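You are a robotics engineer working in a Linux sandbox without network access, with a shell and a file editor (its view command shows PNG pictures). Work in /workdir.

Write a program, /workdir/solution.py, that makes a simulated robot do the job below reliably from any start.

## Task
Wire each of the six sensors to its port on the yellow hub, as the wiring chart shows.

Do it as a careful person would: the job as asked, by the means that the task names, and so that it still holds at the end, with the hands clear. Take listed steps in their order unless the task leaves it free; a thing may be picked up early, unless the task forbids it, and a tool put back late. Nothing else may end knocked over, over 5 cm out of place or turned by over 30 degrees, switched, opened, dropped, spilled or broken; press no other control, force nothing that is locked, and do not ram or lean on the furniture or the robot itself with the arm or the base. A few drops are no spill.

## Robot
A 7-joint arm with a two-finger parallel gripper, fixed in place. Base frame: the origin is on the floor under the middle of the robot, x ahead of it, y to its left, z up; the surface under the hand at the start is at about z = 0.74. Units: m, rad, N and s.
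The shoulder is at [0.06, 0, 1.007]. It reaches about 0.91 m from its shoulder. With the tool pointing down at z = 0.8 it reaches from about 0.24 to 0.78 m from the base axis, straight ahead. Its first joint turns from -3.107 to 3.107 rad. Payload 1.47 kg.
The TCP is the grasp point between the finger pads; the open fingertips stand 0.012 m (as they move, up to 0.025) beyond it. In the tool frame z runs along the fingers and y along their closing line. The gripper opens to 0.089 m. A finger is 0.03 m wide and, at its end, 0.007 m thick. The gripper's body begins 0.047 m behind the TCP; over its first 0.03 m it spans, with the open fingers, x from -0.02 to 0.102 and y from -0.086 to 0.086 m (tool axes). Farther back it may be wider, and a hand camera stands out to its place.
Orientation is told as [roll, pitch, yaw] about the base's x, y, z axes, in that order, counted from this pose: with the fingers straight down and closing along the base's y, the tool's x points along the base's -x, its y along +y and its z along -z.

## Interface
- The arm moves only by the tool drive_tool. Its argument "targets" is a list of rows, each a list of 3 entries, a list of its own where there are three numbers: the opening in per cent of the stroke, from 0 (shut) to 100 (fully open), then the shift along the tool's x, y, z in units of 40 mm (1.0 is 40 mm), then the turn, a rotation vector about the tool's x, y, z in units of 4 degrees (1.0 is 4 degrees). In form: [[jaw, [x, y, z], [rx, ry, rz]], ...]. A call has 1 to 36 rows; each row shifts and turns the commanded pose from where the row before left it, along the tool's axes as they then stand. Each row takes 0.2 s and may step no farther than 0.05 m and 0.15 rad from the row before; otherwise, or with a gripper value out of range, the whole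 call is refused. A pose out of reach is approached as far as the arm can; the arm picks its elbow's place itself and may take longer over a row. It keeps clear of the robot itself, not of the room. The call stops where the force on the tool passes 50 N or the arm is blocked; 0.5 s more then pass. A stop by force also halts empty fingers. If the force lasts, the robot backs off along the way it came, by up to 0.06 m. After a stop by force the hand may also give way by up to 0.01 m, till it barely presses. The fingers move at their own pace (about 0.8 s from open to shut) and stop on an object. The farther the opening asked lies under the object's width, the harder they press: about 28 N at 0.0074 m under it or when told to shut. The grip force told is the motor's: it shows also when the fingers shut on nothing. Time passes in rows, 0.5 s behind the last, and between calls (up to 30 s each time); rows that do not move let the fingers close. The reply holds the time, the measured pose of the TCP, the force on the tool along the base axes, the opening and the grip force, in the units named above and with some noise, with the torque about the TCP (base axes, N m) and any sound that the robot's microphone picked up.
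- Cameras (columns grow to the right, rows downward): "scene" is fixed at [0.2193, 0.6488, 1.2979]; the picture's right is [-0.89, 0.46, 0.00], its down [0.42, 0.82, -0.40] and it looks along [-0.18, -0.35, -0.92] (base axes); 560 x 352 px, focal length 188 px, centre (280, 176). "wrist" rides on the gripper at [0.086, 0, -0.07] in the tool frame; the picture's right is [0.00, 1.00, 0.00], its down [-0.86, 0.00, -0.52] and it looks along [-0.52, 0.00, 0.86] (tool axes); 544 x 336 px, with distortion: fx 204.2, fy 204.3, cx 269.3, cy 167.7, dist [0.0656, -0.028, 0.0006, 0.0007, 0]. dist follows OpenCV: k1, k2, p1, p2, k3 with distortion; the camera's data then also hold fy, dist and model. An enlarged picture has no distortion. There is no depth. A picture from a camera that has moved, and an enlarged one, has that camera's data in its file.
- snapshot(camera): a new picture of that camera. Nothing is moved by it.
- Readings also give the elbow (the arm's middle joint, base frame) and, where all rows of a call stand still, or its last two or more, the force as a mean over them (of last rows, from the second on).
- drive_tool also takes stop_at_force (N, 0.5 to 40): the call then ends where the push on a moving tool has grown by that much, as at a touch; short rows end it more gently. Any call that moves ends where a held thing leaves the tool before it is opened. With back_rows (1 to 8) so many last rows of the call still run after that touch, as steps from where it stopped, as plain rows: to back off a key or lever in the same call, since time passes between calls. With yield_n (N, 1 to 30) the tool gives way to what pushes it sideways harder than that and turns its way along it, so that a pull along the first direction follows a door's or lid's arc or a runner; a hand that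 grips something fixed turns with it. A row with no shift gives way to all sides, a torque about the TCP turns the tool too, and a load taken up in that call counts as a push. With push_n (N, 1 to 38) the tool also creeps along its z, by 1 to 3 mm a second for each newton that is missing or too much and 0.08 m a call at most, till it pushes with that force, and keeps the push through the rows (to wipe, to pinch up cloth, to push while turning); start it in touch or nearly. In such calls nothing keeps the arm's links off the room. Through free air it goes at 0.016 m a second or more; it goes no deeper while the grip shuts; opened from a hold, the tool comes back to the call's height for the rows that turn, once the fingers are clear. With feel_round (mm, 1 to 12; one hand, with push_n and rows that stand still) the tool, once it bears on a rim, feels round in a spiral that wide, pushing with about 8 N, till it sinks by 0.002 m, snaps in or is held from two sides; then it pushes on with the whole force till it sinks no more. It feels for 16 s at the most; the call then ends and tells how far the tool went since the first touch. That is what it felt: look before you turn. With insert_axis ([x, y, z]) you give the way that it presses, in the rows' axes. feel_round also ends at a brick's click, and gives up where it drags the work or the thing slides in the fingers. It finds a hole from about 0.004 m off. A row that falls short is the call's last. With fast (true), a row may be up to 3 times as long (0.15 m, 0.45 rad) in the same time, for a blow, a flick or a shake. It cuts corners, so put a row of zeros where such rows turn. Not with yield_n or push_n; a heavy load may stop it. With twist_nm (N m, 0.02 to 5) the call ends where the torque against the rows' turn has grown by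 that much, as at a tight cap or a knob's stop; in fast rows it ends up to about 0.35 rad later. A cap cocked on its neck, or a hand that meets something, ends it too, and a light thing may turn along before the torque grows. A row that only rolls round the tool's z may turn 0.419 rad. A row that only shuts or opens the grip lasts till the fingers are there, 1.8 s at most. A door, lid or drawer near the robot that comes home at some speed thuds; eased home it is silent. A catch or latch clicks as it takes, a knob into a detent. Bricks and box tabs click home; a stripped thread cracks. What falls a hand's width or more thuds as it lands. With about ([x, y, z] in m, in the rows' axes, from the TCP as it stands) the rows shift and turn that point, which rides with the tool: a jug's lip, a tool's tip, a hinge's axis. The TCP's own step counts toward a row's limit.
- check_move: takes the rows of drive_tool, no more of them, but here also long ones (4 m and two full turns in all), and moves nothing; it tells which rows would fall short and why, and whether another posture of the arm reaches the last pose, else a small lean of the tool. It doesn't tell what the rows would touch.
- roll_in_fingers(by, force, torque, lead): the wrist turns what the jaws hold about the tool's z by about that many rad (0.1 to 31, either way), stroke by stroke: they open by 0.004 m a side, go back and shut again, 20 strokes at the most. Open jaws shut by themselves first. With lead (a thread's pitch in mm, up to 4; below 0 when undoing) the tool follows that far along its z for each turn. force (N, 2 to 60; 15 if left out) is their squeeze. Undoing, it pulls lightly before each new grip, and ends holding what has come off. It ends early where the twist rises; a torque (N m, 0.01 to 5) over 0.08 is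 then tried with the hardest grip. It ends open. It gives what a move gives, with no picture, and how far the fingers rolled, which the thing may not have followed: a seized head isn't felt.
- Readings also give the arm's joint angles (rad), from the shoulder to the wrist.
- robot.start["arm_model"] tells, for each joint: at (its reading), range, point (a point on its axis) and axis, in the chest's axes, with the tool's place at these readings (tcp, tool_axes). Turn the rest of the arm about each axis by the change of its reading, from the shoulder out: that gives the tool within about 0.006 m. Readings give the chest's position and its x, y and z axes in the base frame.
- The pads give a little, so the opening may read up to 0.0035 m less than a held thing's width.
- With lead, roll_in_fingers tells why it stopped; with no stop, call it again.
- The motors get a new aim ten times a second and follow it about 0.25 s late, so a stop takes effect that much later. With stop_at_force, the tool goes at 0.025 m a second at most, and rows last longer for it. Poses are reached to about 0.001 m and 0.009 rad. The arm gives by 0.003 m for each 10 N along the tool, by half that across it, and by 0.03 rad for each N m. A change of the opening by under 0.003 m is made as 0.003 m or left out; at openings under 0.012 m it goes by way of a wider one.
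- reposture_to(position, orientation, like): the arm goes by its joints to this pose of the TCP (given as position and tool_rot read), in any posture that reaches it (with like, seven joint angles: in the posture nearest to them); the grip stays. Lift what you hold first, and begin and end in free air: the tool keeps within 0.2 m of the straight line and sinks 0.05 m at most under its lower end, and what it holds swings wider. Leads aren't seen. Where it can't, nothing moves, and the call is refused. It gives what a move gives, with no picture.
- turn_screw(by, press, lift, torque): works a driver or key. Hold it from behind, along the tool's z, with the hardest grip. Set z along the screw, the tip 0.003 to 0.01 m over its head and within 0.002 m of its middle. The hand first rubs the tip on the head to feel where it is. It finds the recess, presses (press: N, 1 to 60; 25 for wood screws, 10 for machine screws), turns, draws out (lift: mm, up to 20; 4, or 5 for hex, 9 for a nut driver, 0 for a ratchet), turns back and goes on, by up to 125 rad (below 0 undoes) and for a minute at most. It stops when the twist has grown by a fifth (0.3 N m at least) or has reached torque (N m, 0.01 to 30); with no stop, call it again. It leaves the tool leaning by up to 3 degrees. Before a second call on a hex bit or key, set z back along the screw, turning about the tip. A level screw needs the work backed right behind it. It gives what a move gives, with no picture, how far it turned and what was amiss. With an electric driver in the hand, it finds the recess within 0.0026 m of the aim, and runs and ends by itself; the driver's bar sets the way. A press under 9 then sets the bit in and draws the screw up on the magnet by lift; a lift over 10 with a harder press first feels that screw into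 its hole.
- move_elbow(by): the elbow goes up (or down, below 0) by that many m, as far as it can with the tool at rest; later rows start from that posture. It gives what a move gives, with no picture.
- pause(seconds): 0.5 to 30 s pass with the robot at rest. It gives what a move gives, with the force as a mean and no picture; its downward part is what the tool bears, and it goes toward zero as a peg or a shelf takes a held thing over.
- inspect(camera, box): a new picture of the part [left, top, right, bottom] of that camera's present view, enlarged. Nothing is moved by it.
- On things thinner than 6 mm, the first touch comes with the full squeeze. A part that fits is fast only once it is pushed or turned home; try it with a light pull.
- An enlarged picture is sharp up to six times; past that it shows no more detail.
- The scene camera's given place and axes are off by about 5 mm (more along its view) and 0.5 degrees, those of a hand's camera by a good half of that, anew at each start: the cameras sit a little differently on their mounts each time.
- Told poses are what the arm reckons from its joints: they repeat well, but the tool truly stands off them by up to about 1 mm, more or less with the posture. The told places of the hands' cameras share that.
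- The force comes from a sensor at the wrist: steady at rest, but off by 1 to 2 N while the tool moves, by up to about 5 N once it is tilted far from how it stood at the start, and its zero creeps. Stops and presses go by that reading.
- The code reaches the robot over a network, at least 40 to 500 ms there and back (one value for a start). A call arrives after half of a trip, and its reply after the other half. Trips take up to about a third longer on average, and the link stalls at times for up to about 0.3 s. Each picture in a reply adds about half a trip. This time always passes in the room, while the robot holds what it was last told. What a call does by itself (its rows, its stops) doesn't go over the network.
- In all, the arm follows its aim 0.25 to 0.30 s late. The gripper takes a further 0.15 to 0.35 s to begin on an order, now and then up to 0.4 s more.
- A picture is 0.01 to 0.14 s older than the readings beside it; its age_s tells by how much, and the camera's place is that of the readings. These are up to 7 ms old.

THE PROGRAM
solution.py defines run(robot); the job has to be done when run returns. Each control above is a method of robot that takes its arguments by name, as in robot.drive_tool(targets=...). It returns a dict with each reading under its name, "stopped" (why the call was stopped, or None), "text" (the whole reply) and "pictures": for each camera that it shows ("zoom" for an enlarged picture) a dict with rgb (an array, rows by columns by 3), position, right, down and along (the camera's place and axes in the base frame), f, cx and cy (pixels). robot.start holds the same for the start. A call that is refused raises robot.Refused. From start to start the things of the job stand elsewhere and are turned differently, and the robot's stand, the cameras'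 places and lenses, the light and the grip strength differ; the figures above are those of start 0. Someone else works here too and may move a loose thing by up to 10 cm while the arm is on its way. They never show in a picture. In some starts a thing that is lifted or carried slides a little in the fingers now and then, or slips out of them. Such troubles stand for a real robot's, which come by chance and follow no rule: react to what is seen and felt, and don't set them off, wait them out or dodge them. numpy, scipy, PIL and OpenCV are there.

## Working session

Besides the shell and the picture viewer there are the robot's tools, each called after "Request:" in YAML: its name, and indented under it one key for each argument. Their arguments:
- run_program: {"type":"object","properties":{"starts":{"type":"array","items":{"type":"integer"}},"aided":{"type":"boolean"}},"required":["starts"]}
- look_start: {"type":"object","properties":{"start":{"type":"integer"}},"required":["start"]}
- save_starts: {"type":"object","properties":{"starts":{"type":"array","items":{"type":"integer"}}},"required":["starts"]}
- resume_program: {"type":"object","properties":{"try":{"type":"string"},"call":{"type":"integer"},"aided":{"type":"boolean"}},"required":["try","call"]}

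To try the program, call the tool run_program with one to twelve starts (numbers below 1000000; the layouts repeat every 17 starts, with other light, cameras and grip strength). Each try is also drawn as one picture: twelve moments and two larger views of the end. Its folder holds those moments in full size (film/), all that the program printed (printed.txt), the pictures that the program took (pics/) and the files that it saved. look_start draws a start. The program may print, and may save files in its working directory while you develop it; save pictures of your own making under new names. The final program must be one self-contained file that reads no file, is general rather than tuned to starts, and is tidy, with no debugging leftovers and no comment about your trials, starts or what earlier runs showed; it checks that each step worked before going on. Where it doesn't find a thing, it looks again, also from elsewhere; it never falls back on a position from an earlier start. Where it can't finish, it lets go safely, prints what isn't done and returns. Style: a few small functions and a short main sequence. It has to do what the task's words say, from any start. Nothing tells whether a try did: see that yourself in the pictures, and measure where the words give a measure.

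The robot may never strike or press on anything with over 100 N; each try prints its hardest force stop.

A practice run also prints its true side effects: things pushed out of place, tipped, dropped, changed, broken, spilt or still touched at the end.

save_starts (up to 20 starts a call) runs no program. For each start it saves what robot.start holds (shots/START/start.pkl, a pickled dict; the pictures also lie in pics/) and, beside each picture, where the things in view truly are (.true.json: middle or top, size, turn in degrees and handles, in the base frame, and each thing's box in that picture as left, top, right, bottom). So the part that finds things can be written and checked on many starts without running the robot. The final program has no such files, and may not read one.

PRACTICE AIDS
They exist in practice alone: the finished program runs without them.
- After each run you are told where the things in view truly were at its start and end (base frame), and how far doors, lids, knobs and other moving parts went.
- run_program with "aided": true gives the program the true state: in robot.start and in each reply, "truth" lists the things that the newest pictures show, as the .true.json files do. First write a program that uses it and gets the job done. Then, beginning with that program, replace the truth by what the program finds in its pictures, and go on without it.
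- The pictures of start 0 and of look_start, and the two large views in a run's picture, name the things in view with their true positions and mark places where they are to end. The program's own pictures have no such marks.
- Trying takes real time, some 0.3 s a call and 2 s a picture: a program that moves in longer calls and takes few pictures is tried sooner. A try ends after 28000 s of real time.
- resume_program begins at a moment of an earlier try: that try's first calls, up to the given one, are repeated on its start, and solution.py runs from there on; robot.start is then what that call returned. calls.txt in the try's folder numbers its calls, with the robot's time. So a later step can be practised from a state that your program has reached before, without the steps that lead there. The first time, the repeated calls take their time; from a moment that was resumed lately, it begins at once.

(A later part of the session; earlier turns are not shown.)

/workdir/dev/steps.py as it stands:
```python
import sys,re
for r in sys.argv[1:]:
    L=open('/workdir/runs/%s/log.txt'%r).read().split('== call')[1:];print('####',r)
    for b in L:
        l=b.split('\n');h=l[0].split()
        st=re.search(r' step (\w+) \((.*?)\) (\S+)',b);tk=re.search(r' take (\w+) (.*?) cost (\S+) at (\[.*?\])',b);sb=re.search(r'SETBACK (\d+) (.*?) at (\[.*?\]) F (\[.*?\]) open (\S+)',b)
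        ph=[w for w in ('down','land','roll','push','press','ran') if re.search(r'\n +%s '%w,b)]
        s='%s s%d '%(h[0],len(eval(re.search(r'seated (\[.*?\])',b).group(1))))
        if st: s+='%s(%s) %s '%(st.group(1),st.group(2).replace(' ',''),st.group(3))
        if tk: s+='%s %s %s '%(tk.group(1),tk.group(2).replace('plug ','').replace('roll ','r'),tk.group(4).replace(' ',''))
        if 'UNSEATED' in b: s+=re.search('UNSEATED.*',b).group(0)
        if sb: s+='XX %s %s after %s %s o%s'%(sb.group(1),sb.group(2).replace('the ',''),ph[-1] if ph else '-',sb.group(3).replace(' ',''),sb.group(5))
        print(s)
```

Request:
run_program:
  starts: [51,52,53,54,55,56,57,58,59,60,61,62]

```text
start 51: the program ran to its end; ended at 5941 s after 3976 calls; force stops 0; side effects: none; picture: runs/037_start51/film.png
truly, at the start (base frame, m): yellow sensor lead middle [0.243, 0.673, 0.77]; orange sensor plug middle [0.276, 0.726, 0.747], turned -86.0 degrees; orange sensor plug middle [0.171, 0.666, 0.746], turned 141.0 degrees; white sensor lead middle [0.253, 0.706, 0.791]; orange sensor plug middle [0.31, 0.605, 0.748], turned -123.0 degrees; orange sensor plug middle [0.238, 0.763, 0.746], turned 168.0 degrees; black sensor lead middle [0.538, 0.422, 0.761]; orange sensor plug middle [0.483, 0.426, 0.75], turned -132.0 degrees; orange sensor plug middle [0.547, 0.37, 0.749], turned 44.0 degrees; green sensor lead middle [0.684, 0.464, 0.751]; orange sensor plug middle [0.583, 0.482, 0.754], turned -119.0 degrees; orange sensor plug middle [0.618, 0.463, 0.747], turned 12.0 degrees; red sensor lead middle [0.65, 0.33, 0.759]; orange sensor plug middle [0.569, 0.395, 0.765], turned -45.0 degrees; orange sensor plug middle [0.655, 0.188, 0.749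], turned -44.0 degrees; purple sensor lead middle [0.685, 0.365, 0.756]
truly, at the end (base frame, m): yellow sensor lead middle [0.543, 0.252, 0.801]; orange sensor plug middle [0.464, 0.378, 0.798], turned -174.0 degrees; orange sensor plug middle [0.612, 0.228, 0.798], turned 109.0 degrees; white sensor lead middle [0.523, 0.267, 0.807]; orange sensor plug middle [0.49, 0.352, 0.798], turned -171.0 degrees; orange sensor plug middle [0.53, 0.31, 0.798], turned 142.0 degrees; black sensor lead middle [0.274, 0.46, 0.779]; orange sensor plug middle [0.354, 0.485, 0.798], turned 134.0 degrees; orange sensor plug middle [0.31, 0.529, 0.798], turned 137.0 degrees; green sensor lead middle [0.271, 0.489, 0.783]; orange sensor plug middle [0.228, 0.612, 0.798], turned 164.0 degrees; orange sensor plug middle [0.38, 0.459, 0.798], turned 127.0 degrees; red sensor lead middle [0.308, 0.449, 0.775]; orange sensor plug middle [0.431, 0.41, 0.798], turned 100.0 degrees; orange sensor plug middle [0.27, 0.57, 0.798], turned 161.0 degrees; purple sensor lead middle [0.442, 0.319, 0.777]
All six sensors are wired.
seated 12 steps 61 t 5941 real 6925

start 52: the program ran to its end; ended at 4199 s after 2718 calls; force stops 1, the hardest at 50 N; side effects: none; picture: runs/037_start52/film.png
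truly, at the start (base frame, m): yellow sensor lead middle [0.692, -0.153, 0.777]; orange sensor plug middle [0.687, -0.224, 0.75], turned 130.0 degrees; orange sensor plug middle [0.779, -0.175, 0.746], turned 111.0 degrees; white sensor lead middle [0.722, -0.215, 0.777]; orange sensor plug middle [0.717, -0.173, 0.748], turned -25.0 degrees; orange sensor plug middle [0.792, -0.256, 0.746], turned 111.0 degrees; black sensor lead middle [0.667, -0.345, 0.771]; orange sensor plug middle [0.573, -0.392, 0.765], turned -137.0 degrees; orange sensor plug middle [0.742, -0.231, 0.746], turned -145.0 degrees; green sensor lead middle [0.567, -0.383, 0.78]; orange sensor plug middle [0.507, -0.396, 0.749], turned -26.0 degrees; orange sensor plug middle [0.597, -0.329, 0.749], turned 169.0 degrees; red sensor lead middle [0.357, -0.672, 0.754]; orange sensor plug middle [0.359, -0.74, 0.746], turned 46.0 degrees; orange sensor plug middle [0.335, -0.704, 0.749], turned -50.0 degrees; purple sensor lead middle [0.284, -0.68, 0.753]
truly, at the end (base frame, m): yellow sensor lead middle [0.354, -0.413, 0.786]; orange sensor plug middle [0.305, -0.535, 0.798], turned 21.0 degrees; orange sensor plug middle [0.467, -0.372, 0.798], turned 54.0 degrees; white sensor lead middle [0.313, -0.464, 0.808]; orange sensor plug middle [0.347, -0.493, 0.798], turned 26.0 degrees; orange sensor plug middle [0.389, -0.45, 0.798], turned 55.0 degrees; black sensor lead middle [0.35, -0.498, 0.834]; orange sensor plug middle [0.414, -0.427, 0.798], turned 81.0 degrees; orange sensor plug middle [0.267, -0.577, 0.798], turned -16.0 degrees; green sensor lead middle [0.515, -0.272, 0.804]; orange sensor plug middle [0.565, -0.275, 0.798], turned 44.0 degrees; orange sensor plug middle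 [0.522, -0.318, 0.798], turned 25.0 degrees; red sensor lead middle [0.563, -0.221, 0.797]; orange sensor plug middle [0.498, -0.343, 0.798], turned 5.0 degrees; orange sensor plug middle [0.648, -0.192, 0.798], turned 70.0 degrees; purple sensor lead middle [0.491, -0.321, 0.798]
All six sensors are wired.
seated 12 steps 34 t 4199 real 6008

start 53: the program ran to its end; ended at 4408 s after 3127 calls; force stops 1, the hardest at 50 N; side effects: none; picture: runs/037_start53/film.png
truly, at the start (base frame, m): yellow sensor lead middle [0.6, 0.337, 0.758]; orange sensor plug middle [0.594, 0.221, 0.757], turned 153.0 degrees; orange sensor plug middle [0.604, 0.468, 0.748], turned -52.0 degrees; white sensor lead middle [0.739, 0.227, 0.755]; orange sensor plug middle [0.684, 0.248, 0.749], turned 35.0 degrees; orange sensor plug middle [0.7, 0.179, 0.753], turned -180.0 degrees; black sensor lead middle [0.717, 0.148, 0.753]; orange sensor plug middle [0.632, 0.176, 0.765], turned -93.0 degrees; orange sensor plug middle [0.632, 0.123, 0.765], turned -90.0 degrees; green sensor lead middle [0.605, 0.095, 0.773]; orange sensor plug middle [0.596, 0.03, 0.749], turned -175.0 degrees; orange sensor plug middle [0.59, 0.154, 0.749], turned 153.0 degrees; red sensor lead middle [0.583, -0.051, 0.77]; orange sensor plug middle [0.598, -0.125, 0.749], turned -11.0 degrees; orange sensor plug middle [0.591, -0.071, 0.749], turned 22.0 degrees; purple sensor lead middle [0.634, -0.242, 0.788]
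truly, at the end (base frame, m): yellow sensor lead middle [0.497, 0.288, 0.789]; orange sensor plug middle [0.544, 0.372, 0.798], turned 112.0 degrees; orange sensor plug middle [0.544, 0.159, 0.798], turned 61.0 degrees; white sensor lead middle [0.488, 0.179, 0.782]; orange sensor plug middle [0.543, 0.082, 0.798], turned 85.0 degrees; orange sensor plug middle [0.545, 0.311, 0.798], turned 129.0 degrees; black sensor lead middle [0.508, 0.012, 0.796]; orange sensor plug middle [0.543, 0.118, 0.798], turned 92.0 degrees; orange sensor plug middle [0.543, -0.113, 0.798], turned 66.0 degrees; green sensor lead middle [0.487, -0.073, 0.81]; orange sensor plug middle [0.544, -0.058, 0.798], turned 122.0 degrees; orange sensor plug middle [0.544, 0.004, 0.798], turned 120.0 degrees; red sensor lead middle [0.501, -0.078, 0.795]; orange sensor plug middle [0.545, 0.04, 0.798], turned 129.0 degrees; orange sensor plug middle [0.544, -0.172, 0.798], turned 65.0 degrees; purple sensor lead middle [0.489, 0.277, 0.793]
All six sensors are wired.
seated 12 steps 42 t 4408 real 6225

start 54: the program ran to its end; ended at 2887 s after 1899 calls; force stops 0; side effects: none; picture: runs/037_start54/film.png
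truly, at the start (base frame, m): yellow sensor lead middle [0.324, 0.601, 0.762]; orange sensor plug middle [0.35, 0.691, 0.747], turned 92.0 degrees; orange sensor plug middle [0.215, 0.637, 0.747], turned 91.0 degrees; white sensor lead middle [0.43, 0.569, 0.759]; orange sensor plug middle [0.376, 0.53, 0.749], turned 61.0 degrees; orange sensor plug middle [0.466, 0.498, 0.765], turned -45.0 degrees; black sensor lead middle [0.436, 0.439, 0.814]; orange sensor plug middle [0.415, 0.495, 0.748], turned 64.0 degrees; orange sensor plug middle [0.47, 0.447, 0.749], turned 43.0 degrees; green sensor lead middle [0.697, 0.461, 0.755]; orange sensor plug middle [0.65, 0.431, 0.747], turned 11.0 degrees; orange sensor plug middle [0.674, 0.38, 0.752], turned 59.0 degrees; red sensor lead middle [0.778, 0.346, 0.744]; orange sensor plug middle [0.729, 0.341, 0.747], turned -148.0 degrees; orange sensor plug middle [0.751, 0.296, 0.746], turned -169.0 degrees; purple sensor lead middle [0.689, 0.321, 0.759]
truly, at the end (base frame, m): yellow sensor lead middle [0.526, 0.235, 0.785]; orange sensor plug middle [0.641, 0.199, 0.798], turned 112.0 degrees; orange sensor plug middle [0.477, 0.361, 0.798], turned 142.0 degrees; white sensor lead middle [0.37, 0.38, 0.791]; orange sensor plug middle [0.341, 0.499, 0.798], turned 162.0 degrees; orange sensor plug middle [0.502, 0.338, 0.798], turned 107.0 degrees; black sensor lead middle [0.567, 0.184, 0.803]; orange sensor plug middle [0.56, 0.281, 0.798], turned -175.0 degrees; orange sensor plug middle [0.601, 0.239, 0.798], turned 145.0 degrees; green sensor lead middle [0.569, 0.185, 0.807]; orange sensor plug middle [0.531, 0.308, 0.798], turned 152.0 degrees; red sensor lead middle [0.328, 0.429, 0.799]; orange sensor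 plug middle [0.423, 0.418, 0.798], turned 94.0 degrees; orange sensor plug middle [0.381, 0.458, 0.798], turned 137.0 degrees; purple sensor lead middle [0.323, 0.441, 0.79]; orange sensor plug middle [0.298, 0.542, 0.798], turned 161.0 degrees
All six sensors are wired.
seated 12 steps 24 t 2887 real 4340

start 55: the program ran to its end; ended at 4738 s after 2568 calls; force stops 1, the hardest at 50 N; side effects: none; picture: runs/037_start55/film.png
truly, at the start (base frame, m): yellow sensor lead middle [0.399, 0.7, 0.76]; orange sensor plug middle [0.341, 0.626, 0.764], turned 53.0 degrees; orange sensor plug middle [0.391, 0.759, 0.746], turned 15.0 degrees; white sensor lead middle [0.409, 0.653, 0.759]; orange sensor plug middle [0.383, 0.588, 0.761], turned -127.0 degrees; orange sensor plug middle [0.333, 0.74, 0.748], turned 59.0 degrees; black sensor lead middle [0.572, 0.56, 0.75]; orange sensor plug middle [0.576, 0.546, 0.747], turned -146.0 degrees; orange sensor plug middle [0.629, 0.515, 0.749], turned -28.0 degrees; green sensor lead middle [0.534, 0.485, 0.768]; orange sensor plug middle [0.526, 0.461, 0.75], turned 45.0 degrees; orange sensor plug middle [0.48, 0.5, 0.76], turned 150.0 degrees; red sensor lead middle [0.717, 0.296, 0.76]; orange sensor plug middle [0.64, 0.395, 0.765], turned -46.0 degrees; orange sensor plug middle [0.738, 0.202, 0.746], turned -58.0 degrees; purple sensor lead middle [0.731, 0.363, 0.762]
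truly, at the end (base frame, m): yellow sensor lead middle [0.386, 0.521, 0.793]; orange sensor plug middle [0.381, 0.529, 0.798], turned 137.0 degrees; orange sensor plug middle [0.424, 0.486, 0.798], turned 118.0 degrees; white sensor lead middle [0.573, 0.259, 0.814]; orange sensor plug middle [0.534, 0.378, 0.798], turned -177.0 degrees; orange sensor plug middle [0.683, 0.23, 0.798], turned 87.0 degrees; black sensor lead middle [0.32, 0.496, 0.794]; orange sensor plug middle [0.448, 0.463, 0.798], turned 89.0 degrees; orange sensor plug middle [0.298, 0.612, 0.798], turned 160.0 degrees; green sensor lead middle [0.557, 0.257, 0.805]; orange sensor plug middle [0.56, 0.353, 0.798], turned 178.0 degrees; orange sensor plug middle [0.602, 0.309, 0.798], turned 165.0 degrees; red sensor lead middle [0.514, 0.317, 0.777]; orange sensor plug middle [0.481, 0.431, 0.798], turned 170.0 degrees; orange sensor plug middle [0.64, 0.27, 0.798], turned 109.0 degrees; purple sensor lead middle [0.385, 0.453, 0.801]
All six sensors are wired.
seated 12 steps 37 t 4738 real 6242

start 56: the program ran to its end; ended at 4537 s after 2996 calls; force stops 0; side effects: none; picture: runs/037_start56/film.png
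truly, at the start (base frame, m): yellow sensor lead middle [0.692, 0.275, 0.765]; orange sensor plug middle [0.759, 0.289, 0.746], turned 14.0 degrees; white sensor lead middle [0.798, 0.102, 0.764]; orange sensor plug middle [0.755, 0.101, 0.747], turned 16.0 degrees; orange sensor plug middle [0.74, 0.038, 0.746], turned 104.0 degrees; black sensor lead middle [0.615, 0.02, 0.778]; orange sensor plug middle [0.639, -0.076, 0.762], turned 155.0 degrees; orange sensor plug middle [0.644, 0.183, 0.752], turned -125.0 degrees; green sensor lead middle [0.767, -0.1, 0.754]; orange sensor plug middle [0.682, -0.073, 0.765], turned -90.0 degrees; orange sensor plug middle [0.682, -0.127, 0.765], turned -90.0 degrees; red sensor lead middle [0.649, -0.138, 0.755]; orange sensor plug middle [0.642, -0.236, 0.757], turned 179.0 degrees; orange sensor plug middle [0.64, 0.007, 0.749], turned 18.0 degrees; purple sensor lead middle [0.645, -0.329, 0.772]; orange sensor plug middle [0.711, -0.394, 0.746], turned 69.0 degrees
truly, at the end (base frame, m): yellow sensor lead middle [0.52, -0.188, 0.78]; orange sensor plug middle [0.595, -0.146, 0.798], turned 131.0 degrees; orange sensor plug middle [0.594, -0.203, 0.798], turned 72.0 degrees; white sensor lead middle [0.536, 0.109, 0.773]; orange sensor plug middle [0.594, 0.009, 0.798], turned 59.0 degrees; orange sensor plug middle [0.594, 0.222, 0.798], turned 116.0 degrees; black sensor lead middle [0.605, 0.075, 0.805]; orange sensor plug middle [0.594, -0.062, 0.798], turned 39.0 degrees; orange sensor plug middle [0.594, 0.162, 0.798], turned 117.0 degrees; green sensor lead middle [0.54, -0.136, 0.796]; orange sensor plug middle [0.596, -0.259, 0.798], turned 32.0 degrees; orange sensor plug middle [0.596, -0.036, 0.799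], turned 137.0 degrees; red sensor lead middle [0.532, 0.122, 0.783]; orange sensor plug middle [0.594, 0.047, 0.798], turned 52.0 degrees; orange sensor plug middle [0.593, 0.105, 0.798], turned 87.0 degrees; purple sensor lead middle [0.533, -0.216, 0.786]
All six sensors are wired.
seated 12 steps 41 t 4537 real 6116

start 57: the program ran to its end; ended at 3214 s after 1962 calls; force stops 0; side effects: none; picture: runs/037_start57/film.png
truly, at the start (base frame, m): yellow sensor lead middle [0.632, -0.183, 0.766]; orange sensor plug middle [0.663, -0.15, 0.748], turned 31.0 degrees; orange sensor plug middle [0.619, -0.079, 0.746], turned -135.0 degrees; white sensor lead middle [0.632, -0.307, 0.766]; orange sensor plug middle [0.717, -0.213, 0.747], turned 32.0 degrees; orange sensor plug middle [0.533, -0.306, 0.748], turned 136.0 degrees; black sensor lead middle [0.502, -0.322, 0.803]; orange sensor plug middle [0.583, -0.251, 0.749], turned -30.0 degrees; orange sensor plug middle [0.449, -0.39, 0.749], turned 132.0 degrees; green sensor lead middle [0.379, -0.49, 0.772]; orange sensor plug middle [0.458, -0.528, 0.747], turned 129.0 degrees; orange sensor plug middle [0.401, -0.579, 0.747], turned -60.0 degrees; red sensor lead middle [0.246, -0.67, 0.766]; orange sensor plug middle [0.221, -0.72, 0.746], turned -113.0 degrees; orange sensor plug middle [0.268, -0.577, 0.75], turned -58.0 degrees; purple sensor lead middle [0.3, -0.557, 0.772]
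truly, at the end (base frame, m): yellow sensor lead middle [0.397, -0.288, 0.788]; orange sensor plug middle [0.372, -0.396, 0.798], turned 35.0 degrees; orange sensor plug middle [0.534, -0.235, 0.798], turned 73.0 degrees; white sensor lead middle [0.478, -0.212, 0.799]; orange sensor plug middle [0.427, -0.343, 0.798], turned 8.0 degrees; orange sensor plug middle [0.577, -0.193, 0.798], turned 80.0 degrees; black sensor lead middle [0.293, -0.463, 0.844]; orange sensor plug middle [0.319, -0.45, 0.798], turned 46.0 degrees; orange sensor plug middle [0.274, -0.493, 0.798], turned 44.0 degrees; green sensor lead middle [0.296, -0.411, 0.794]; orange sensor plug middle [0.397, -0.372, 0.798], turned 54.0 degrees; orange sensor plug middle [0.237, -0.534, 0.798], turned 3.0 degrees; red sensor lead middle [0.445, -0.301, 0.824]; orange sensor plug middle [0.495, -0.274, 0.798], turned 34.0 degrees; orange sensor plug middle [0.456, -0.318, 0.8], turned -10.0 degrees; purple sensor lead middle [0.228, -0.465, 0.787]
All six sensors are wired.
seated 12 steps 24 t 3214 real 4860

start 58: the program ran to its end; ended at 4288 s after 2554 calls; force stops 1, the hardest at 50 N; side effects: none; picture: runs/037_start58/film.png
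truly, at the start (base frame, m): yellow sensor lead middle [0.722, 0.165, 0.748]; orange sensor plug middle [0.675, 0.311, 0.747], turned 95.0 degrees; orange sensor plug middle [0.657, 0.047, 0.761], turned -74.0 degrees; white sensor lead middle [0.688, 0.283, 0.782]; orange sensor plug middle [0.627, 0.342, 0.746], turned 11.0 degrees; black sensor lead middle [0.653, 0.03, 0.778]; orange sensor plug middle [0.65, -0.069, 0.752], turned -93.0 degrees; orange sensor plug middle [0.647, 0.013, 0.748], turned 8.0 degrees; green sensor lead middle [0.823, -0.051, 0.759]; orange sensor plug middle [0.757, -0.049, 0.747], turned 9.0 degrees; orange sensor plug middle [0.747, -0.104, 0.746], turned 57.0 degrees; red sensor lead middle [0.671, -0.265, 0.765]; orange sensor plug middle [0.644, -0.179, 0.75], turned 176.0 degrees; orange sensor plug middle [0.611, -0.345, 0.748], turned -82.0 degrees; purple sensor lead middle [0.696, -0.324, 0.755]; orange sensor plug middle [0.648, -0.263, 0.748], turned 4.0 degrees
truly, at the end (base frame, m): yellow sensor lead middle [0.523, 0.137, 0.782]; orange sensor plug middle [0.594, 0.154, 0.798], turned 92.0 degrees; orange sensor plug middle [0.593, 0.092, 0.798], turned 90.0 degrees; white sensor lead middle [0.529, -0.18, 0.788]; orange sensor plug middle [0.594, -0.272, 0.798], turned 64.0 degrees; orange sensor plug middle [0.595, -0.06, 0.798], turned 129.0 degrees; black sensor lead middle [0.528, -0.166, 0.792]; orange sensor plug middle [0.595, -0.097, 0.798], turned 136.0 degrees; orange sensor plug middle [0.594, -0.157, 0.798], turned 107.0 degrees; green sensor lead middle [0.524, 0.162, 0.781]; orange sensor plug middle [0.593, 0.057, 0.798], turned 76.0 degrees; orange sensor plug middle [0.594, 0.272, 0.798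], turned 117.0 degrees; red sensor lead middle [0.547, 0.119, 0.797]; orange sensor plug middle [0.594, 0.212, 0.798], turned 119.0 degrees; orange sensor plug middle [0.594, -0.015, 0.798], turned 55.0 degrees; purple sensor lead middle [0.532, -0.104, 0.783]
All six sensors are wired.
seated 12 steps 34 t 4288 real 5597

start 59: the program ran to its end; ended at 3384 s after 2353 calls; force stops 1, the hardest at 50 N; side effects: none; picture: runs/037_start59/film.png
truly, at the start (base frame, m): yellow sensor lead middle [0.596, 0.361, 0.747]; orange sensor plug middle [0.6, 0.501, 0.747], turned -171.0 degrees; orange sensor plug middle [0.6, 0.217, 0.749], turned 177.0 degrees; white sensor lead middle [0.677, 0.227, 0.755]; orange sensor plug middle [0.595, 0.104, 0.759], turned -132.0 degrees; orange sensor plug middle [0.723, 0.353, 0.746], turned 0.0 degrees; black sensor lead middle [0.759, 0.158, 0.753]; orange sensor plug middle [0.706, 0.202, 0.747], turned -165.0 degrees; orange sensor plug middle [0.699, 0.116, 0.749], turned -114.0 degrees; green sensor lead middle [0.718, 0.071, 0.761]; orange sensor plug middle [0.706, 0.154, 0.746], turned 4.0 degrees; orange sensor plug middle [0.67, -0.032, 0.747], turned -164.0 degrees; red sensor lead middle [0.638, -0.084, 0.762]; orange sensor plug middle [0.632, 0.026, 0.765], turned -90.0 degrees; orange sensor plug middle [0.598, -0.188, 0.748], turned -40.0 degrees; purple sensor lead middle [0.65, -0.134, 0.762]
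truly, at the end (base frame, m): yellow sensor lead middle [0.481, 0.061, 0.785]; orange sensor plug middle [0.544, 0.168, 0.798], turned 94.0 degrees; orange sensor plug middle [0.544, -0.062, 0.798], turned 63.0 degrees; white sensor lead middle [0.512, 0.274, 0.792]; orange sensor plug middle [0.545, 0.136, 0.798], turned 39.0 degrees; orange sensor plug middle [0.544, 0.362, 0.798], turned 116.0 degrees; black sensor lead middle [0.472, 0.316, 0.795]; orange sensor plug middle [0.544, 0.209, 0.798], turned 56.0 degrees; orange sensor plug middle [0.544, 0.422, 0.798], turned 118.0 degrees; green sensor lead middle [0.457, 0.025, 0.8]; orange sensor plug middle [0.543, -0.005, 0.798], turned 91.0 degrees; orange sensor plug middle [0.542, 0.057, 0.798], turned 87.0 degrees; red sensor lead middle [0.531, 0.017, 0.811]; orange sensor plug middle [0.545, -0.121, 0.798], turned 55.0 degrees; orange sensor plug middle [0.543, 0.093, 0.798], turned 100.0 degrees; purple sensor lead middle [0.495, 0.324, 0.822]
All six sensors are wired.
seated 12 steps 32 t 3384 real 4918

start 60: the program ran to its end; ended at 2893 s after 1725 calls; force stops 0; side effects: none; picture: runs/037_start60/film.png
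truly, at the start (base frame, m): yellow sensor lead middle [0.643, 0.398, 0.751]; orange sensor plug middle [0.582, 0.377, 0.756], turned 4.0 degrees; orange sensor plug middle [0.569, 0.423, 0.746], turned -15.0 degrees; white sensor lead middle [0.753, 0.13, 0.752]; orange sensor plug middle [0.715, 0.183, 0.747], turned -83.0 degrees; orange sensor plug middle [0.698, 0.122, 0.749], turned -136.0 degrees; black sensor lead middle [0.661, 0.045, 0.759]; orange sensor plug middle [0.632, 0.127, 0.765], turned -90.0 degrees; orange sensor plug middle [0.594, -0.007, 0.749], turned 6.0 degrees; green sensor lead middle [0.63, 0.033, 0.762]; orange sensor plug middle [0.581, 0.163, 0.764], turned 161.0 degrees; orange sensor plug middle [0.59, -0.086, 0.763], turned -69.0 degrees; red sensor lead middle [0.681, -0.191, 0.774]; orange sensor plug middle [0.593, -0.141, 0.751], turned 179.0 degrees; orange sensor plug middle [0.675, -0.251, 0.748], turned 150.0 degrees; purple sensor lead middle [0.679, -0.234, 0.752]
truly, at the end (base frame, m): yellow sensor lead middle [0.469, -0.077, 0.809]; orange sensor plug middle [0.543, -0.044, 0.798], turned 98.0 degrees; orange sensor plug middle [0.543, -0.105, 0.798], turned 90.0 degrees; white sensor lead middle [0.497, -0.135, 0.803]; orange sensor plug middle [0.544, -0.009, 0.798], turned 123.0 degrees; orange sensor plug middle [0.544, -0.223, 0.798], turned 66.0 degrees; black sensor lead middle [0.481, 0.15, 0.78]; orange sensor plug middle [0.544, 0.035, 0.798], turned 56.0 degrees; orange sensor plug middle [0.544, 0.262, 0.798], turned 116.0 degrees; green sensor lead middle [0.492, -0.029, 0.781]; orange sensor plug middle [0.544, -0.162, 0.798], turned 55.0 degrees; orange sensor plug middle [0.544, 0.071,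 0.798], turned 65.0 degrees; red sensor lead middle [0.498, 0.191, 0.812]; orange sensor plug middle [0.544, 0.204, 0.798], turned 97.0 degrees; orange sensor plug middle [0.543, 0.141, 0.798], turned 100.0 degrees; purple sensor lead middle [0.487, 0.221, 0.794]
All six sensors are wired.
seated 12 steps 20 t 2892 real 4048

start 61: the program ran to its end; ended at 3422 s after 2122 calls; force stops 0; side effects: none; picture: runs/037_start61/film.png
truly, at the start (base frame, m): yellow sensor lead middle [0.631, -0.293, 0.756]; orange sensor plug middle [0.734, -0.227, 0.747], turned 14.0 degrees; orange sensor plug middle [0.587, -0.255, 0.749], turned 141.0 degrees; white sensor lead middle [0.649, -0.298, 0.757]; orange sensor plug middle [0.632, -0.216, 0.761], turned -14.0 degrees; orange sensor plug middle [0.569, -0.324, 0.765], turned -136.0 degrees; black sensor lead middle [0.623, -0.235, 0.762]; orange sensor plug middle [0.517, -0.323, 0.75], turned -51.0 degrees; orange sensor plug middle [0.715, -0.157, 0.746], turned 6.0 degrees; green sensor lead middle [0.477, -0.365, 0.804]; orange sensor plug middle [0.409, -0.444, 0.751], turned 152.0 degrees; orange sensor plug middle [0.481, -0.356, 0.755], turned -165.0 degrees; red sensor lead middle [0.399, -0.516, 0.764]; orange sensor plug middle [0.318, -0.515, 0.748], turned 98.0 degrees; orange sensor plug middle [0.358, -0.537, 0.765], turned -135.0 degrees; purple sensor lead middle [0.245, -0.745, 0.747]
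truly, at the end (base frame, m): yellow sensor lead middle [0.491, -0.182, 0.791]; orange sensor plug middle [0.462, -0.308, 0.798], turned 7.0 degrees; orange sensor plug middle [0.613, -0.156, 0.798], turned 67.0 degrees; white sensor lead middle [0.267, -0.423, 0.781]; orange sensor plug middle [0.228, -0.541, 0.798], turned 16.0 degrees; orange sensor plug middle [0.378, -0.392, 0.798], turned 84.0 degrees; black sensor lead middle [0.513, -0.191, 0.802]; orange sensor plug middle [0.488, -0.282, 0.798], turned 10.0 degrees; orange sensor plug middle [0.529, -0.24, 0.798], turned 47.0 degrees; green sensor lead middle [0.282, -0.4, 0.802]; orange sensor plug middle [0.352, -0.416, 0.798], turned 70.0 degrees; orange sensor plug middle [0.309, -0.459, 0.798], turned 52.0 degrees; red sensor lead middle [0.442, -0.236, 0.792]; orange sensor plug middle [0.57, -0.199, 0.798], turned 72.0 degrees; orange sensor plug middle [0.41, -0.359, 0.798], turned 8.0 degrees; purple sensor lead middle [0.318, -0.372, 0.789]
All six sensors are wired.
seated 12 steps 27 t 3422 real 5146

start 62: the program ran to its end; ended at 2580 s after 1706 calls; force stops 1, the hardest at 50 N; side effects: none; picture: runs/037_start62/film.png
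truly, at the start (base frame, m): yellow sensor lead middle [0.667, 0.388, 0.745]; orange sensor plug middle [0.567, 0.415, 0.748], turned 99.0 degrees; orange sensor plug middle [0.61, 0.369, 0.749], turned -78.0 degrees; white sensor lead middle [0.667, 0.227, 0.75]; orange sensor plug middle [0.59, 0.211, 0.764], turned -61.0 degrees; orange sensor plug middle [0.641, 0.311, 0.747], turned 93.0 degrees; black sensor lead middle [0.568, 0.057, 0.79]; orange sensor plug middle [0.599, 0.168, 0.749], turned -6.0 degrees; orange sensor plug middle [0.593, -0.089, 0.749], turned 161.0 degrees; green sensor lead middle [0.764, -0.088, 0.757]; orange sensor plug middle [0.708, -0.048, 0.747], turned -170.0 degrees; orange sensor plug middle [0.707, -0.129, 0.749], turned -97.0 degrees; red sensor lead middle [0.617, -0.048, 0.77]; orange sensor plug middle [0.595, 0.097, 0.757], turned 47.0 degrees; orange sensor plug middle [0.596, -0.161, 0.759], turned -113.0 degrees; purple sensor lead middle [0.659, -0.314, 0.751]
truly, at the end (base frame, m): yellow sensor lead middle [0.522, 0.148, 0.797]; orange sensor plug middle [0.544, 0.272, 0.798], turned 116.0 degrees; orange sensor plug middle [0.543, 0.056, 0.798], turned 81.0 degrees; white sensor lead middle [0.481, -0.164, 0.801]; orange sensor plug middle [0.543, -0.056, 0.798], turned 99.0 degrees; orange sensor plug middle [0.544, -0.272, 0.798], turned 63.0 degrees; black sensor lead middle [0.487, -0.159, 0.792]; orange sensor plug middle [0.543, -0.155, 0.798], turned 90.0 degrees; orange sensor plug middle [0.544, -0.095, 0.798], turned 113.0 degrees; green sensor lead middle [0.475, 0.167, 0.789]; orange sensor plug middle [0.545, 0.097, 0.798], turned 47.0 degrees; orange sensor plug middle [0.543, 0.155,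 0.798], turned 92.0 degrees; red sensor lead middle [0.489, 0.122, 0.782]; orange sensor plug middle [0.543, 0.214, 0.798], turned 94.0 degrees; orange sensor plug middle [0.544, -0.014, 0.798], turned 47.0 degrees; purple sensor lead middle [0.489, -0.094, 0.78]
All six sensors are wired.
seated 12 steps 21 t 2580 real 3934
```

```bash
cd /workdir; cp -r src src_c11; grep -n "home\|cap" runs/037_start57/log.txt | tail -40; echo; grep -n "home\|cap" runs/037_start56/log.txt | tail -28; ls runs/037_start57 | grep -v "^d0\|^d1\|^st\|^sk"
```

```text
15: home 78 3
16:  cap False -0.6:0 4.8:0 11.0:0(0,0|0.4,0.1) 15.4:0(-0,0|0.4,0.2) 15.1:0
251: home 1745 6
252:  cap False 0.1:0 4.8:0 9.7:0(-0,0|-0.6,0.5) 13.6:3(-1,-0|0.6,0.5) 13.6:10 13.4:18 13.4:26 13.3:32 13.5:8
253: home 1758 7
254:  cap False -1.2:0 5.7:-0 10.7:-0(-0,-0|-0.1,-0.1) 13.4:5(-1,-0|0.6,0.8) 13.4:12 13.3:20 13.2:27 13.4:35 13.4:7
255: home 1771 8
256:  cap False -0.6:0 5.2:-0 10.7:-1(-0,-0|-0.1,-0.2) 13.2:4(-1,0|0.6,0.7) 13.2:12 13.3:20 13.3:27 13.4:34 13.1:7
257: home 1784 0
258:  cap False -0.1:0 5.4:0 8.7:3(-0,0|0.2,-0.8) 10.3:6(-0,0|1.7,-0.0) 12.2:12 11.8:19 13.0:22 13.1:27 13.1:35 11.9:12
259: home 1798 1
260:  cap False 0.2:0 4.7:0 9.2:1(0,-0|1.0,0.2) 13.3:3(1,-0|-0.3,-0.5) 13.5:10 13.5:18 13.5:28 13.3:5
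261: home 1810 2
262:  cap False 0.6:0 5.3:-0 10.3:-0(0,-0|-0.3,-0.3) 13.2:4(-1,-1|0.1,-0.2) 13.2:11 13.2:19 13.1:27 13.4:33 13.5:6
263: home 1823 3
264:  cap False -0.0:0 5.1:0 9.7:0(0,0|0.2,-0.3) 13.5:3(-0,0|0.9,-0.3) 13.6:10 13.6:18 13.6:27 13.7:35 13.2:6
265: home 1836 4
266:  cap False 0.9:0 4.9:-0 10.2:0(0,-0|0.1,-1.0) 12.9:3(-0,-0|0.3,0.1) 13.4:11 13.8:17 13.7:25 13.9:32 13.6:7
267: home 1849 5
268:  cap False -0.2:0 5.2:0 10.1:0(0,0|0.1,-0.7) 13.5:4(-1,0|-0.1,0.2) 13.4:12 13.3:19 13.4:27 13.4:34 13.5:7
269: home 1862 9
270:  cap False -0.4:0 5.3:-0 9.6:2(1,0|-0.5,0.3) 10.4:7(0,1|2.0,-0.2) 12.9:10 13.4:17 13.5:23 13.6:30 12.8:11
271: home 1875 10
272:  cap False -0.7:0 5.3:-0 10.6:-0(-0,-0|0.3,0.5) 13.5:3(-1,0|0.3,-0.6) 13.4:10 13.4:17 13.5:25 13.4:31 13.6:8
273: home 1888 11
274:  cap False -1.0:0 5.9:0 10.7:0(-0,0|-0.0,-0.7) 13.5:3(-0,0|0.1,-0.3) 13.5:10 13.3:17 13.3:25 13.6:32 13.7:8

345: home 2779 6
346:  cap False 0.1:0 4.9:0 9.8:-0(0,0|-1.0,0.7) 13.2:3(-0,0|0.5,0.1) 13.1:11 13.1:17 13.1:24 13.4:30 13.2:8
347: home 2792 7
348:  cap False -1.0:0 6.1:1 10.7:0(0,-0|-0.1,-0.5) 13.1:5(-1,-0|1.0,-0.3) 13.1:12 13.3:19 13.4:26 13.4:33 13.1:8
349: home 2805 8
350:  cap False -0.5:0 4.6:0 10.3:-0(0,0|-0.6,0.4) 12.9:3(-1,0|0.5,-0.0) 12.9:11 12.9:18 13.0:25 13.1:32 13.2:7
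351: home 2818 0
352:  cap False -0.3:0 5.6:-0 10.5:-0(0,-0|0.7,-0.3) 12.4:4(0,-0|1.1,-0.3) 13.3:12 13.4:19 13.4:26 13.5:33 12.8:8
353: home 2831 1
354:  cap False 0.4:0 5.0:0 9.4:0(-0,0|-0.0,0.3) 12.7:3(-0,1|0.8,0.8) 13.0:10 13.1:17 13.2:24 13.2:30 12.8:9
355: home 2844 2
356:  cap False -0.5:0 6.1:-0 10.7:-0(0,0|0.2,0.2) 12.0:5(-0,0|0.5,0.1) 12.3:12 12.5:19 12.7:26 12.8:34 13.0:8
357: home 2857 3
358:  cap False 0.4:0 4.9:0 9.4:0(0,-0|0.6,0.8) 11.0:6(-0,0|1.7,-0.7) 12.0:10 12.8:15 12.9:22 13.0:27 13.0:34 11.7:12
359: home 2871 4
360:  cap False 0.0:0 5.1:-0 10.0:0(-0,0|0.3,-0.6) 12.7:3(1,-0|0.7,-0.5) 13.3:9 13.4:16 13.5:21 13.5:29 12.6:9
361: home 2884 5
362:  cap False -0.3:0 5.2:-0 10.5:-0(-0,-0|0.0,0.7) 12.0:4(-0,-0|0.5,-1.8) 13.0:10 13.1:17 13.4:24 13.5:31 13.1:9
363: home 2897 9
364:  cap False 0.2:0 5.0:0 10.5:0(-0,0|0.2,0.3) 12.8:3(0,1|0.2,0.1) 13.0:11 13.1:18 13.1:24 13.2:31 13.1:8
365: home 2910 10
366:  cap False -0.7:0 4.5:0 9.4:-0(0,0|0.3,0.1) 12.5:4(1,0|0.5,-0.9) 13.3:8 13.4:15 13.4:22 13.5:29 12.9:9
367: home 2923 11
368:  cap False 0.1:0 4.1:-0 10.2:0(0,0|0.3,0.5) 13.4:2(0,1|0.1,0.3) 13.3:10 13.3:16 13.4:22 13.2:28 13.4:9
calls.txt
film
film.png
log.txt
moves.txt
pics
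printed.txt
solution.py
```

```bash
cd /workdir; python dev/steps.py 037_start57 037_start51 | cut -c1-200
```

```text
#### 037_start57
48 s0 plug_in(3,7) -1.6 yellow w8 r1.56 [38,345,28] 
122 s1 plug_in(7,3) 0.4 yellow w8 r1.17 [-90,5,30] UNSEATED {3}
209 s1 plug_in(3,7) 0.5 yellow w8 r1.64 [-142,149,32] 
298 s2 plug_in(2,10) -0.8 green w8 r1.60 [124,-135,25] XX 317 plug has turned in fingers after push [-23,15,115] o8.1
384 s2 plug_in(2,10) -1.0 green w8 r-1.50 [-159,46,35] 
450 s3 plug_in(10,2) 0.9 green w8 r1.61 [-93,-71,38] 
538 s4 plug_in(1,6) 1.7 white w8 r1.65 [117,337,26] XX 556 plug has turned in fingers after push [-26,57,115] o8.1
621 s4 plug_in(1,6) 2.5 white w8 r-1.67 [115,99,33] 
683 s5 straighten(6,1) 1.5 white w14 r-2.13 [-122,224,30] 
728 s5 plug_in(6,1) 0.6 white w8 r-1.50 [-190,303,35] 
819 s6 plug_in(4,11) 1.7 purple w8 r1.59 [27,-320,28] XX 830 cord caught after roll [49,-172,71] o8.1
896 s6 plug_in(4,11) -1.0 purple w8 r1.56 [131,-31,28] 
957 s7 straighten(11,4) 1.5 purple w14 r1.63 [-123,-261,26] 
1004 s7 plug_in(11,4) 0.5 purple w8 r1.63 [-150,-302,26] 
1089 s8 lay_plug() 7.0 red w8 r1.49 [133,-360,27] 
1162 s8 plug_in(0,8) 5.4 red w8 r-1.12 [162,-104,30] XX 1169 fingers did not close on thing after - [163,-104,30] o0.0
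1233 s8 plug_in(0,8) 6.7 red w8 r-0.95 [172,-95,28] 
1291 s9 straighten(8,0) 2.0 red w8 r-1.53 [-127,134,30] 
1336 s9 plug_in(8,0) 0.9 red w8 r1.47 [-111,347,39] 
1422 s10 lay_out() 8.2 black cord 16 [24,179,91] XX 1426 cord is not where it was after - [24,180,150] o16.5
1488 s10 lay_out() 8.4 black cord 48 [35,74,73] 
1559 s10 plug_in(5,9) 5.4 black w8 r1.53 [139,212,25] 
1621 s11 bring_over(9,5) 3.4 black cord 36 [-94,-180,123] 
1660 s11 plug_in(9,5) 1.4 black w8 r-0.66 [-133,-240,36] 
#### 037_start51
50 s0 plug_in(3,7) 1.6 green w8 r-0.78 [151,-93,42] XX 59 thing slipped out after down [99,-106,470] o0.0
121 s0 plug_in(3,7) 2.5 red w8 r0.14 [95,-126,60] 
178 s1 straighten(7,3) 1.5 red w14 r1.75 [-136,210,25] 
228 s1 plug_in(7,3) 0.7 red w8 r1.70 [-152,250,25] XX 242 plug did not turn after roll [28,182,107] o3.2
306 s1 plug_in(7,3) 1.7 red w8 r1.69 [-144,250,25] 
401 s2 plug_in(2,10) -1.9 purple w14 r-0.00 [74,-282,52] 
457 s3 plug_in(10,2) 1.1 purple w8 r1.48 [-178,-155,39] 
547 s4 plug_in(1,6) 2.0 green w8 r1.56 [182,-109,26] 
607 s5 plug_in(6,1) 0.6 green w8 r-1.65 [-121,143,25] 
693 s6 lay_plug() 3.3 yellow w8 r1.67 [-25,364,26] 
764 s6 plug_in(4,11) 2.1 yellow w8 r1.49 [205,116,27] 
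839 s7 straighten(11,4) 2.6 yellow w8 r-1.52 [-112,-78,31] 
888 s7 bring_over(11,4) 3.0 yellow cord 44 [-103,-248,75] 
930 s7 plug_in(11,4) 2.3 yellow w8 r-0.68 [-106,-207,36] 
1014 s8 lay_out() 7.6 black cord 12 [58,-107,49] 
1083 s8 lay_plug() 7.2 black w8 r-1.39 [192,-157,33] 
1157 s8 lay_plug() 7.4 black w8 r-1.57 [134,-81,32] 
1231 s8 plug_in(0,8) 7.4 black w8 r-1.23 [128,-94,34] XX 1249 plug did not turn after roll [29,117,105] o0.0
1310 s8 lay_plug() 6.8 black w8 r-1.44 [54,128,51] XX 1320 thing slipped out after down [-108,237,469] o0.0
1380 s8 plug_in(0,8) 3.5 black w8 r-0.87 [60,123,54] 
1437 s9 bring_over(8,0) 3.3 black cord 52 [-102,171,69] 
1475 s9 straighten(8,0) 2.3 black w8 r1.52 [-209,285,40] XX 1481 fingers did not close on thing after - [-210,286,40] o0.0
1543 s9 bring_over(8,0) 4.8 black cord 52 [-157,248,57] 
1582 s9 straighten(8,0) 3.5 black w8 r1.44 [-198,292,40] XX 1588 fingers did not close on thing after - [-199,292,39] o10.9
1651 s9 bring_over(8,0) 5.0 black cord 54 [-159,280,60] 
1690 s9 straighten(8,0) 4.9 black w8 r1.52 [-209,283,41] XX 1696 fingers did not close on thing after - [-211,283,40] o0.0
1759 s9 bring_over(8,0) 5.6 black cord 46 [-151,224,46] 
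1797 s9 bring_over(8,0) 5.7 black cord 58 [-179,298,57] 
1835 s9 straighten(8,0) 2.8 black w8 r1.49 [-224,271,37] XX 1841 fingers did not close on thing after - [-226,271,36] o0.0
1904 s9 straighten(8,0) 4.1 black w8 r1.48 [-219,261,37] XX 1910 fingers did not close on thing after - [-218,260,37] o11.6
1973 s9 straighten(8,0) 5.3 black w8 r1.62 [-209,268,36] XX 1979 fingers did not close on thing after - [-209,268,37] o0.0
2043 s9 plug_in(0,8) 5.8 black w8 r0.00 [-24,91,89] 
2097 s9 straighten(8,0) 2.2 black w8 r1.56 [-149,293,39] XX 2103 fingers did not close on thing after - [-150,293,41] o0.0
2166 s9 straighten(8,0) 3.3 black w8 r1.60 [-138,298,36] XX 2172 fingers did not close on thing after - [-139,299,36] o0.0
2235 s9 bring_over(8,0) 4.5 black cord 52 [-114,260,56] 
2274 s9 straighten(8,0) 2.7 black w8 r1.60 [-187,306,40] XX 2280 fingers did not close on thing after - [-189,306,41] o0.0
2343 s9 straighten(8,0) 3.9 black w8 r1.58 [-182,308,39] 
2383 s9 bring_over(8,0) 4.7 black cord 52 [-144,284,58] 
2422 s9 straighten(8,0) 3.2 black w8 r1.49 [-215,283,40] XX 2428 fingers did not close on thing after - [-217,283,38] o0.0
2491 s9 straighten(8,0) 4.4 black w8 r1.56 [-198,274,39] XX 2497 fingers did not close on thing after - [-200,275,38] o0.0
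2561 s9 bring_over(8,0) 5.0 black cord 52 [-164,245,55] 
2600 s9 bring_over(8,0) 5.2 black cord 54 [-173,281,61] 
2638 s9 bring_over(8,0) 6.0 black cord 40 [-141,225,41] 
2676 s9 straighten(8,0) 5.1 black w14 r-2.18 [-166,275,38] 
2715 s9 plug_in(8,0) 0.7 black w8 r-1.45 [-158,335,33] 
2803 s10 lay_out() 8.0 white cord 18 [71,383,73] 
2871 s10 lay_plug() 7.5 white w14 r1.52 [167,225,28] 
2945 s10 plug_in(5,9) 6.2 white w14 r0.25 [136,-34,35] 
3000 s11 bring_over(9,5) 4.6 white cord 52 [-118,-232,85] 
3039 s11 straighten(9,5) 3.3 white w8 r1.72 [-144,-221,24] XX 3050 cord caught after down [-124,-277,63] o8.0
3117 s11 bring_over(9,5) 4.9 white cord 50 [-127,-286,58] 
3155 s11 straighten(9,5) 3.8 white w8 r1.58 [-162,-249,25] XX 3167 cord caught after down [-119,-294,62] o8.0
3231 s11 bring_over(9,5) 5.4 white cord 42 [-97,-279,68] 
3270 s11 straighten(9,5) 4.9 white w14 r1.66 [-116,-249,29] XX 3281 cord caught after down [-112,-245,69] o13.9
3346 s11 bring_over(9,5) 3.5 white cord 56 [-131,-234,31] 
3387 s11 bring_over(9,5) 5.7 white cord 58 [-158,-222,25] 
3427 s11 straighten(9,5) 2.3 white w14 r-2.51 [-149,-222,40] XX 3431 plug is not where it was after - [-149,-222,100] o25.7
3494 s11 straighten(9,5) 3.5 white w14 r-2.50 [-149,-222,39] XX 3498 plug is not where it was after - [-149,-221,99] o25.7
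3562 s11 straighten(9,5) 4.8 white w14 r-2.62 [-151,-222,40] XX 3566 plug is not where it was after - [-150,-221,100] o25.7
3630 s11 bring_over(9,5) 6.0 white cord 54 [-108,-272,25] 
3671 s11 plug_in(9,5) 2.9 white w8 r-1.66 [-185,-283,26] 
```

```bash
cd /workdir; awk -v a=1233 '/^== call/{p=($3==a)} p' runs/037_start57/log.txt;  awk -v a=1291 '/^== call/{p=($3==a)} p' runs/037_start57/log.txt; awk -v a=1336 '/^== call/{p=($3==a)} p' runs/037_start57/log.txt; ls runs/037_start57/film runs/037_start57/pics | tail -30; ls runs/037_start57/*done*
```

```text
== call 1233 t=2063 real 3445 seated [1, 2, 3, 4, 6, 7, 10, 11] views 38 plugs 12 g2:0.79 p2:0.74 r2:0.80 y2:0.63 w2:0.51 b2:0.48
 step plug_in (0, 8) 6.7
 take red plug w8 roll -0.95 cost 0.6 at [172, -95, 28] z [ 0.06 -0.19 -0.98]
  colours [-0.7 -0.7 -0.9 -0.7  1.3 -0.8]
  down 1243 F [ 0.1  0.1 -0.4] open 8.1 depth [10.8  7.2]
 land 1244 [-180, 380, 0] -> [-78, 61, 150]
  held 1246 found 0.65 tip moved [-0.2  3.1 -6.1] roll -1.09 pitch 0.33 x 22.6 depth [13.1  9.1] open 8.1
 roll 1246 wall [-50, 80] roll -1.09
 push 1250 socket 0 heading 0.00
  held 1252 found 0.76 tip moved [0.1 1.4 2.8] roll -0.07 pitch 0.32 x 23.3 depth [10.8  7. ] open 8.1
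  held 1254 found 0.73 tip moved [ 0.2 -0.  -0.1] roll -0.07 pitch 0.33 x 23.1 depth [10.7  6.8] open 8.1
   call 1259  ['heard: snap'] [-2.3  6.7 13.6] open 0.0081
  press True -0.1:0 3.7:2 5.7:9(-4,-0|0.1,0.6) 8.1:14(-6,1|0.6,1.3) 12.8:14 12.8:0
== call 1291 t=2204 real 3641 seated [0, 1, 2, 3, 4, 6, 7, 10, 11] views 18 plugs 12 g2:0.74 p2:0.71 r2:0.78 y2:0.61 w2:0.49 b2:0.48
 step straighten (8, 0) 2.0
 take red plug w8 roll -1.53 cost 0.5 at [-127, 134, 30] z [-0.07  0.31 -0.95]
  colours [-0.8 -0.3 -0.3 -0.8  1.3 -0.7]
  down 1300 F [ 0.1  1.  -0.8] open 8.1 depth [6.2 3.2]
   call 1303 stopped in row 36: the force on the tool [] [-1.  -4.  -0.1] open 0.0081
 ran 1303 reach 342 F [-1.  -4.  -0.1]
   call 1308  ['heard: thud'] [-0.3 -0.5 -0.6] open 0.0887
== call 1336 t=2277 real 3748 seated [0, 1, 2, 3, 4, 6, 7, 10, 11] views 18 plugs 12 g2:0.75 p2:0.72 r2:0.62 y2:0.61 b2:0.52 w2:0.44
 step plug_in (8, 0) 0.9
 take red plug w8 roll 1.47 cost 0.9 at [-111, 347, 39] z [ 0.16 -0.42 -0.89]
  colours [-0.5 -0.4 -0.5 -0.5  1.  -0.6]
  down 1343 F [ 0.  -0.2  0.1] open 8.1 depth [ 5.2 11.6]
  held 1345 found 0.62 tip moved [ 0.6  0.3 -1.1] roll 1.46 pitch -0.50 x 23.6 depth [ 5.8 11.8] open 8.1
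 roll 1345 wall [20, -60] roll 1.46
 push 1349 socket 8 heading -0.15
  held 1351 found 0.72 tip moved [-2.3 -0.3 -2. ] roll 0.10 pitch -0.57 x 24.4 depth [ 6.  12.8] open 8.1
  held 1353 found 0.83 tip moved [ 0.   0.3 -0.3] roll 0.09 pitch -0.56 x 24.1 depth [ 6.5 13.2] open 8.1
   call 1357  ['heard: snap'] [-3.4  1.9  6.7] open 0.0081
  press True 0.4:0 3.8:3 6.7:8(-4,0|-0.3,0.5) 12.0:8(-4,1|-0.2,0.5) 11.7:-2
953_zoom.json
953_zoom.png
955_zoom.json
955_zoom.png
966_zoom.json
966_zoom.png
972_zoom.json
972_zoom.png
974_zoom.json
974_zoom.png
984_zoom.json
984_zoom.png
985_zoom.json
985_zoom.png
987_zoom.json
987_zoom.png
988_zoom.json
988_zoom.png
990_zoom.json
990_zoom.png
991_zoom.json
991_zoom.png
994_zoom.json
994_zoom.png
995_zoom.json
995_zoom.png
997_zoom.json
997_zoom.png
998_zoom.json
998_zoom.png
runs/037_start57/d1961_done.jpg
```

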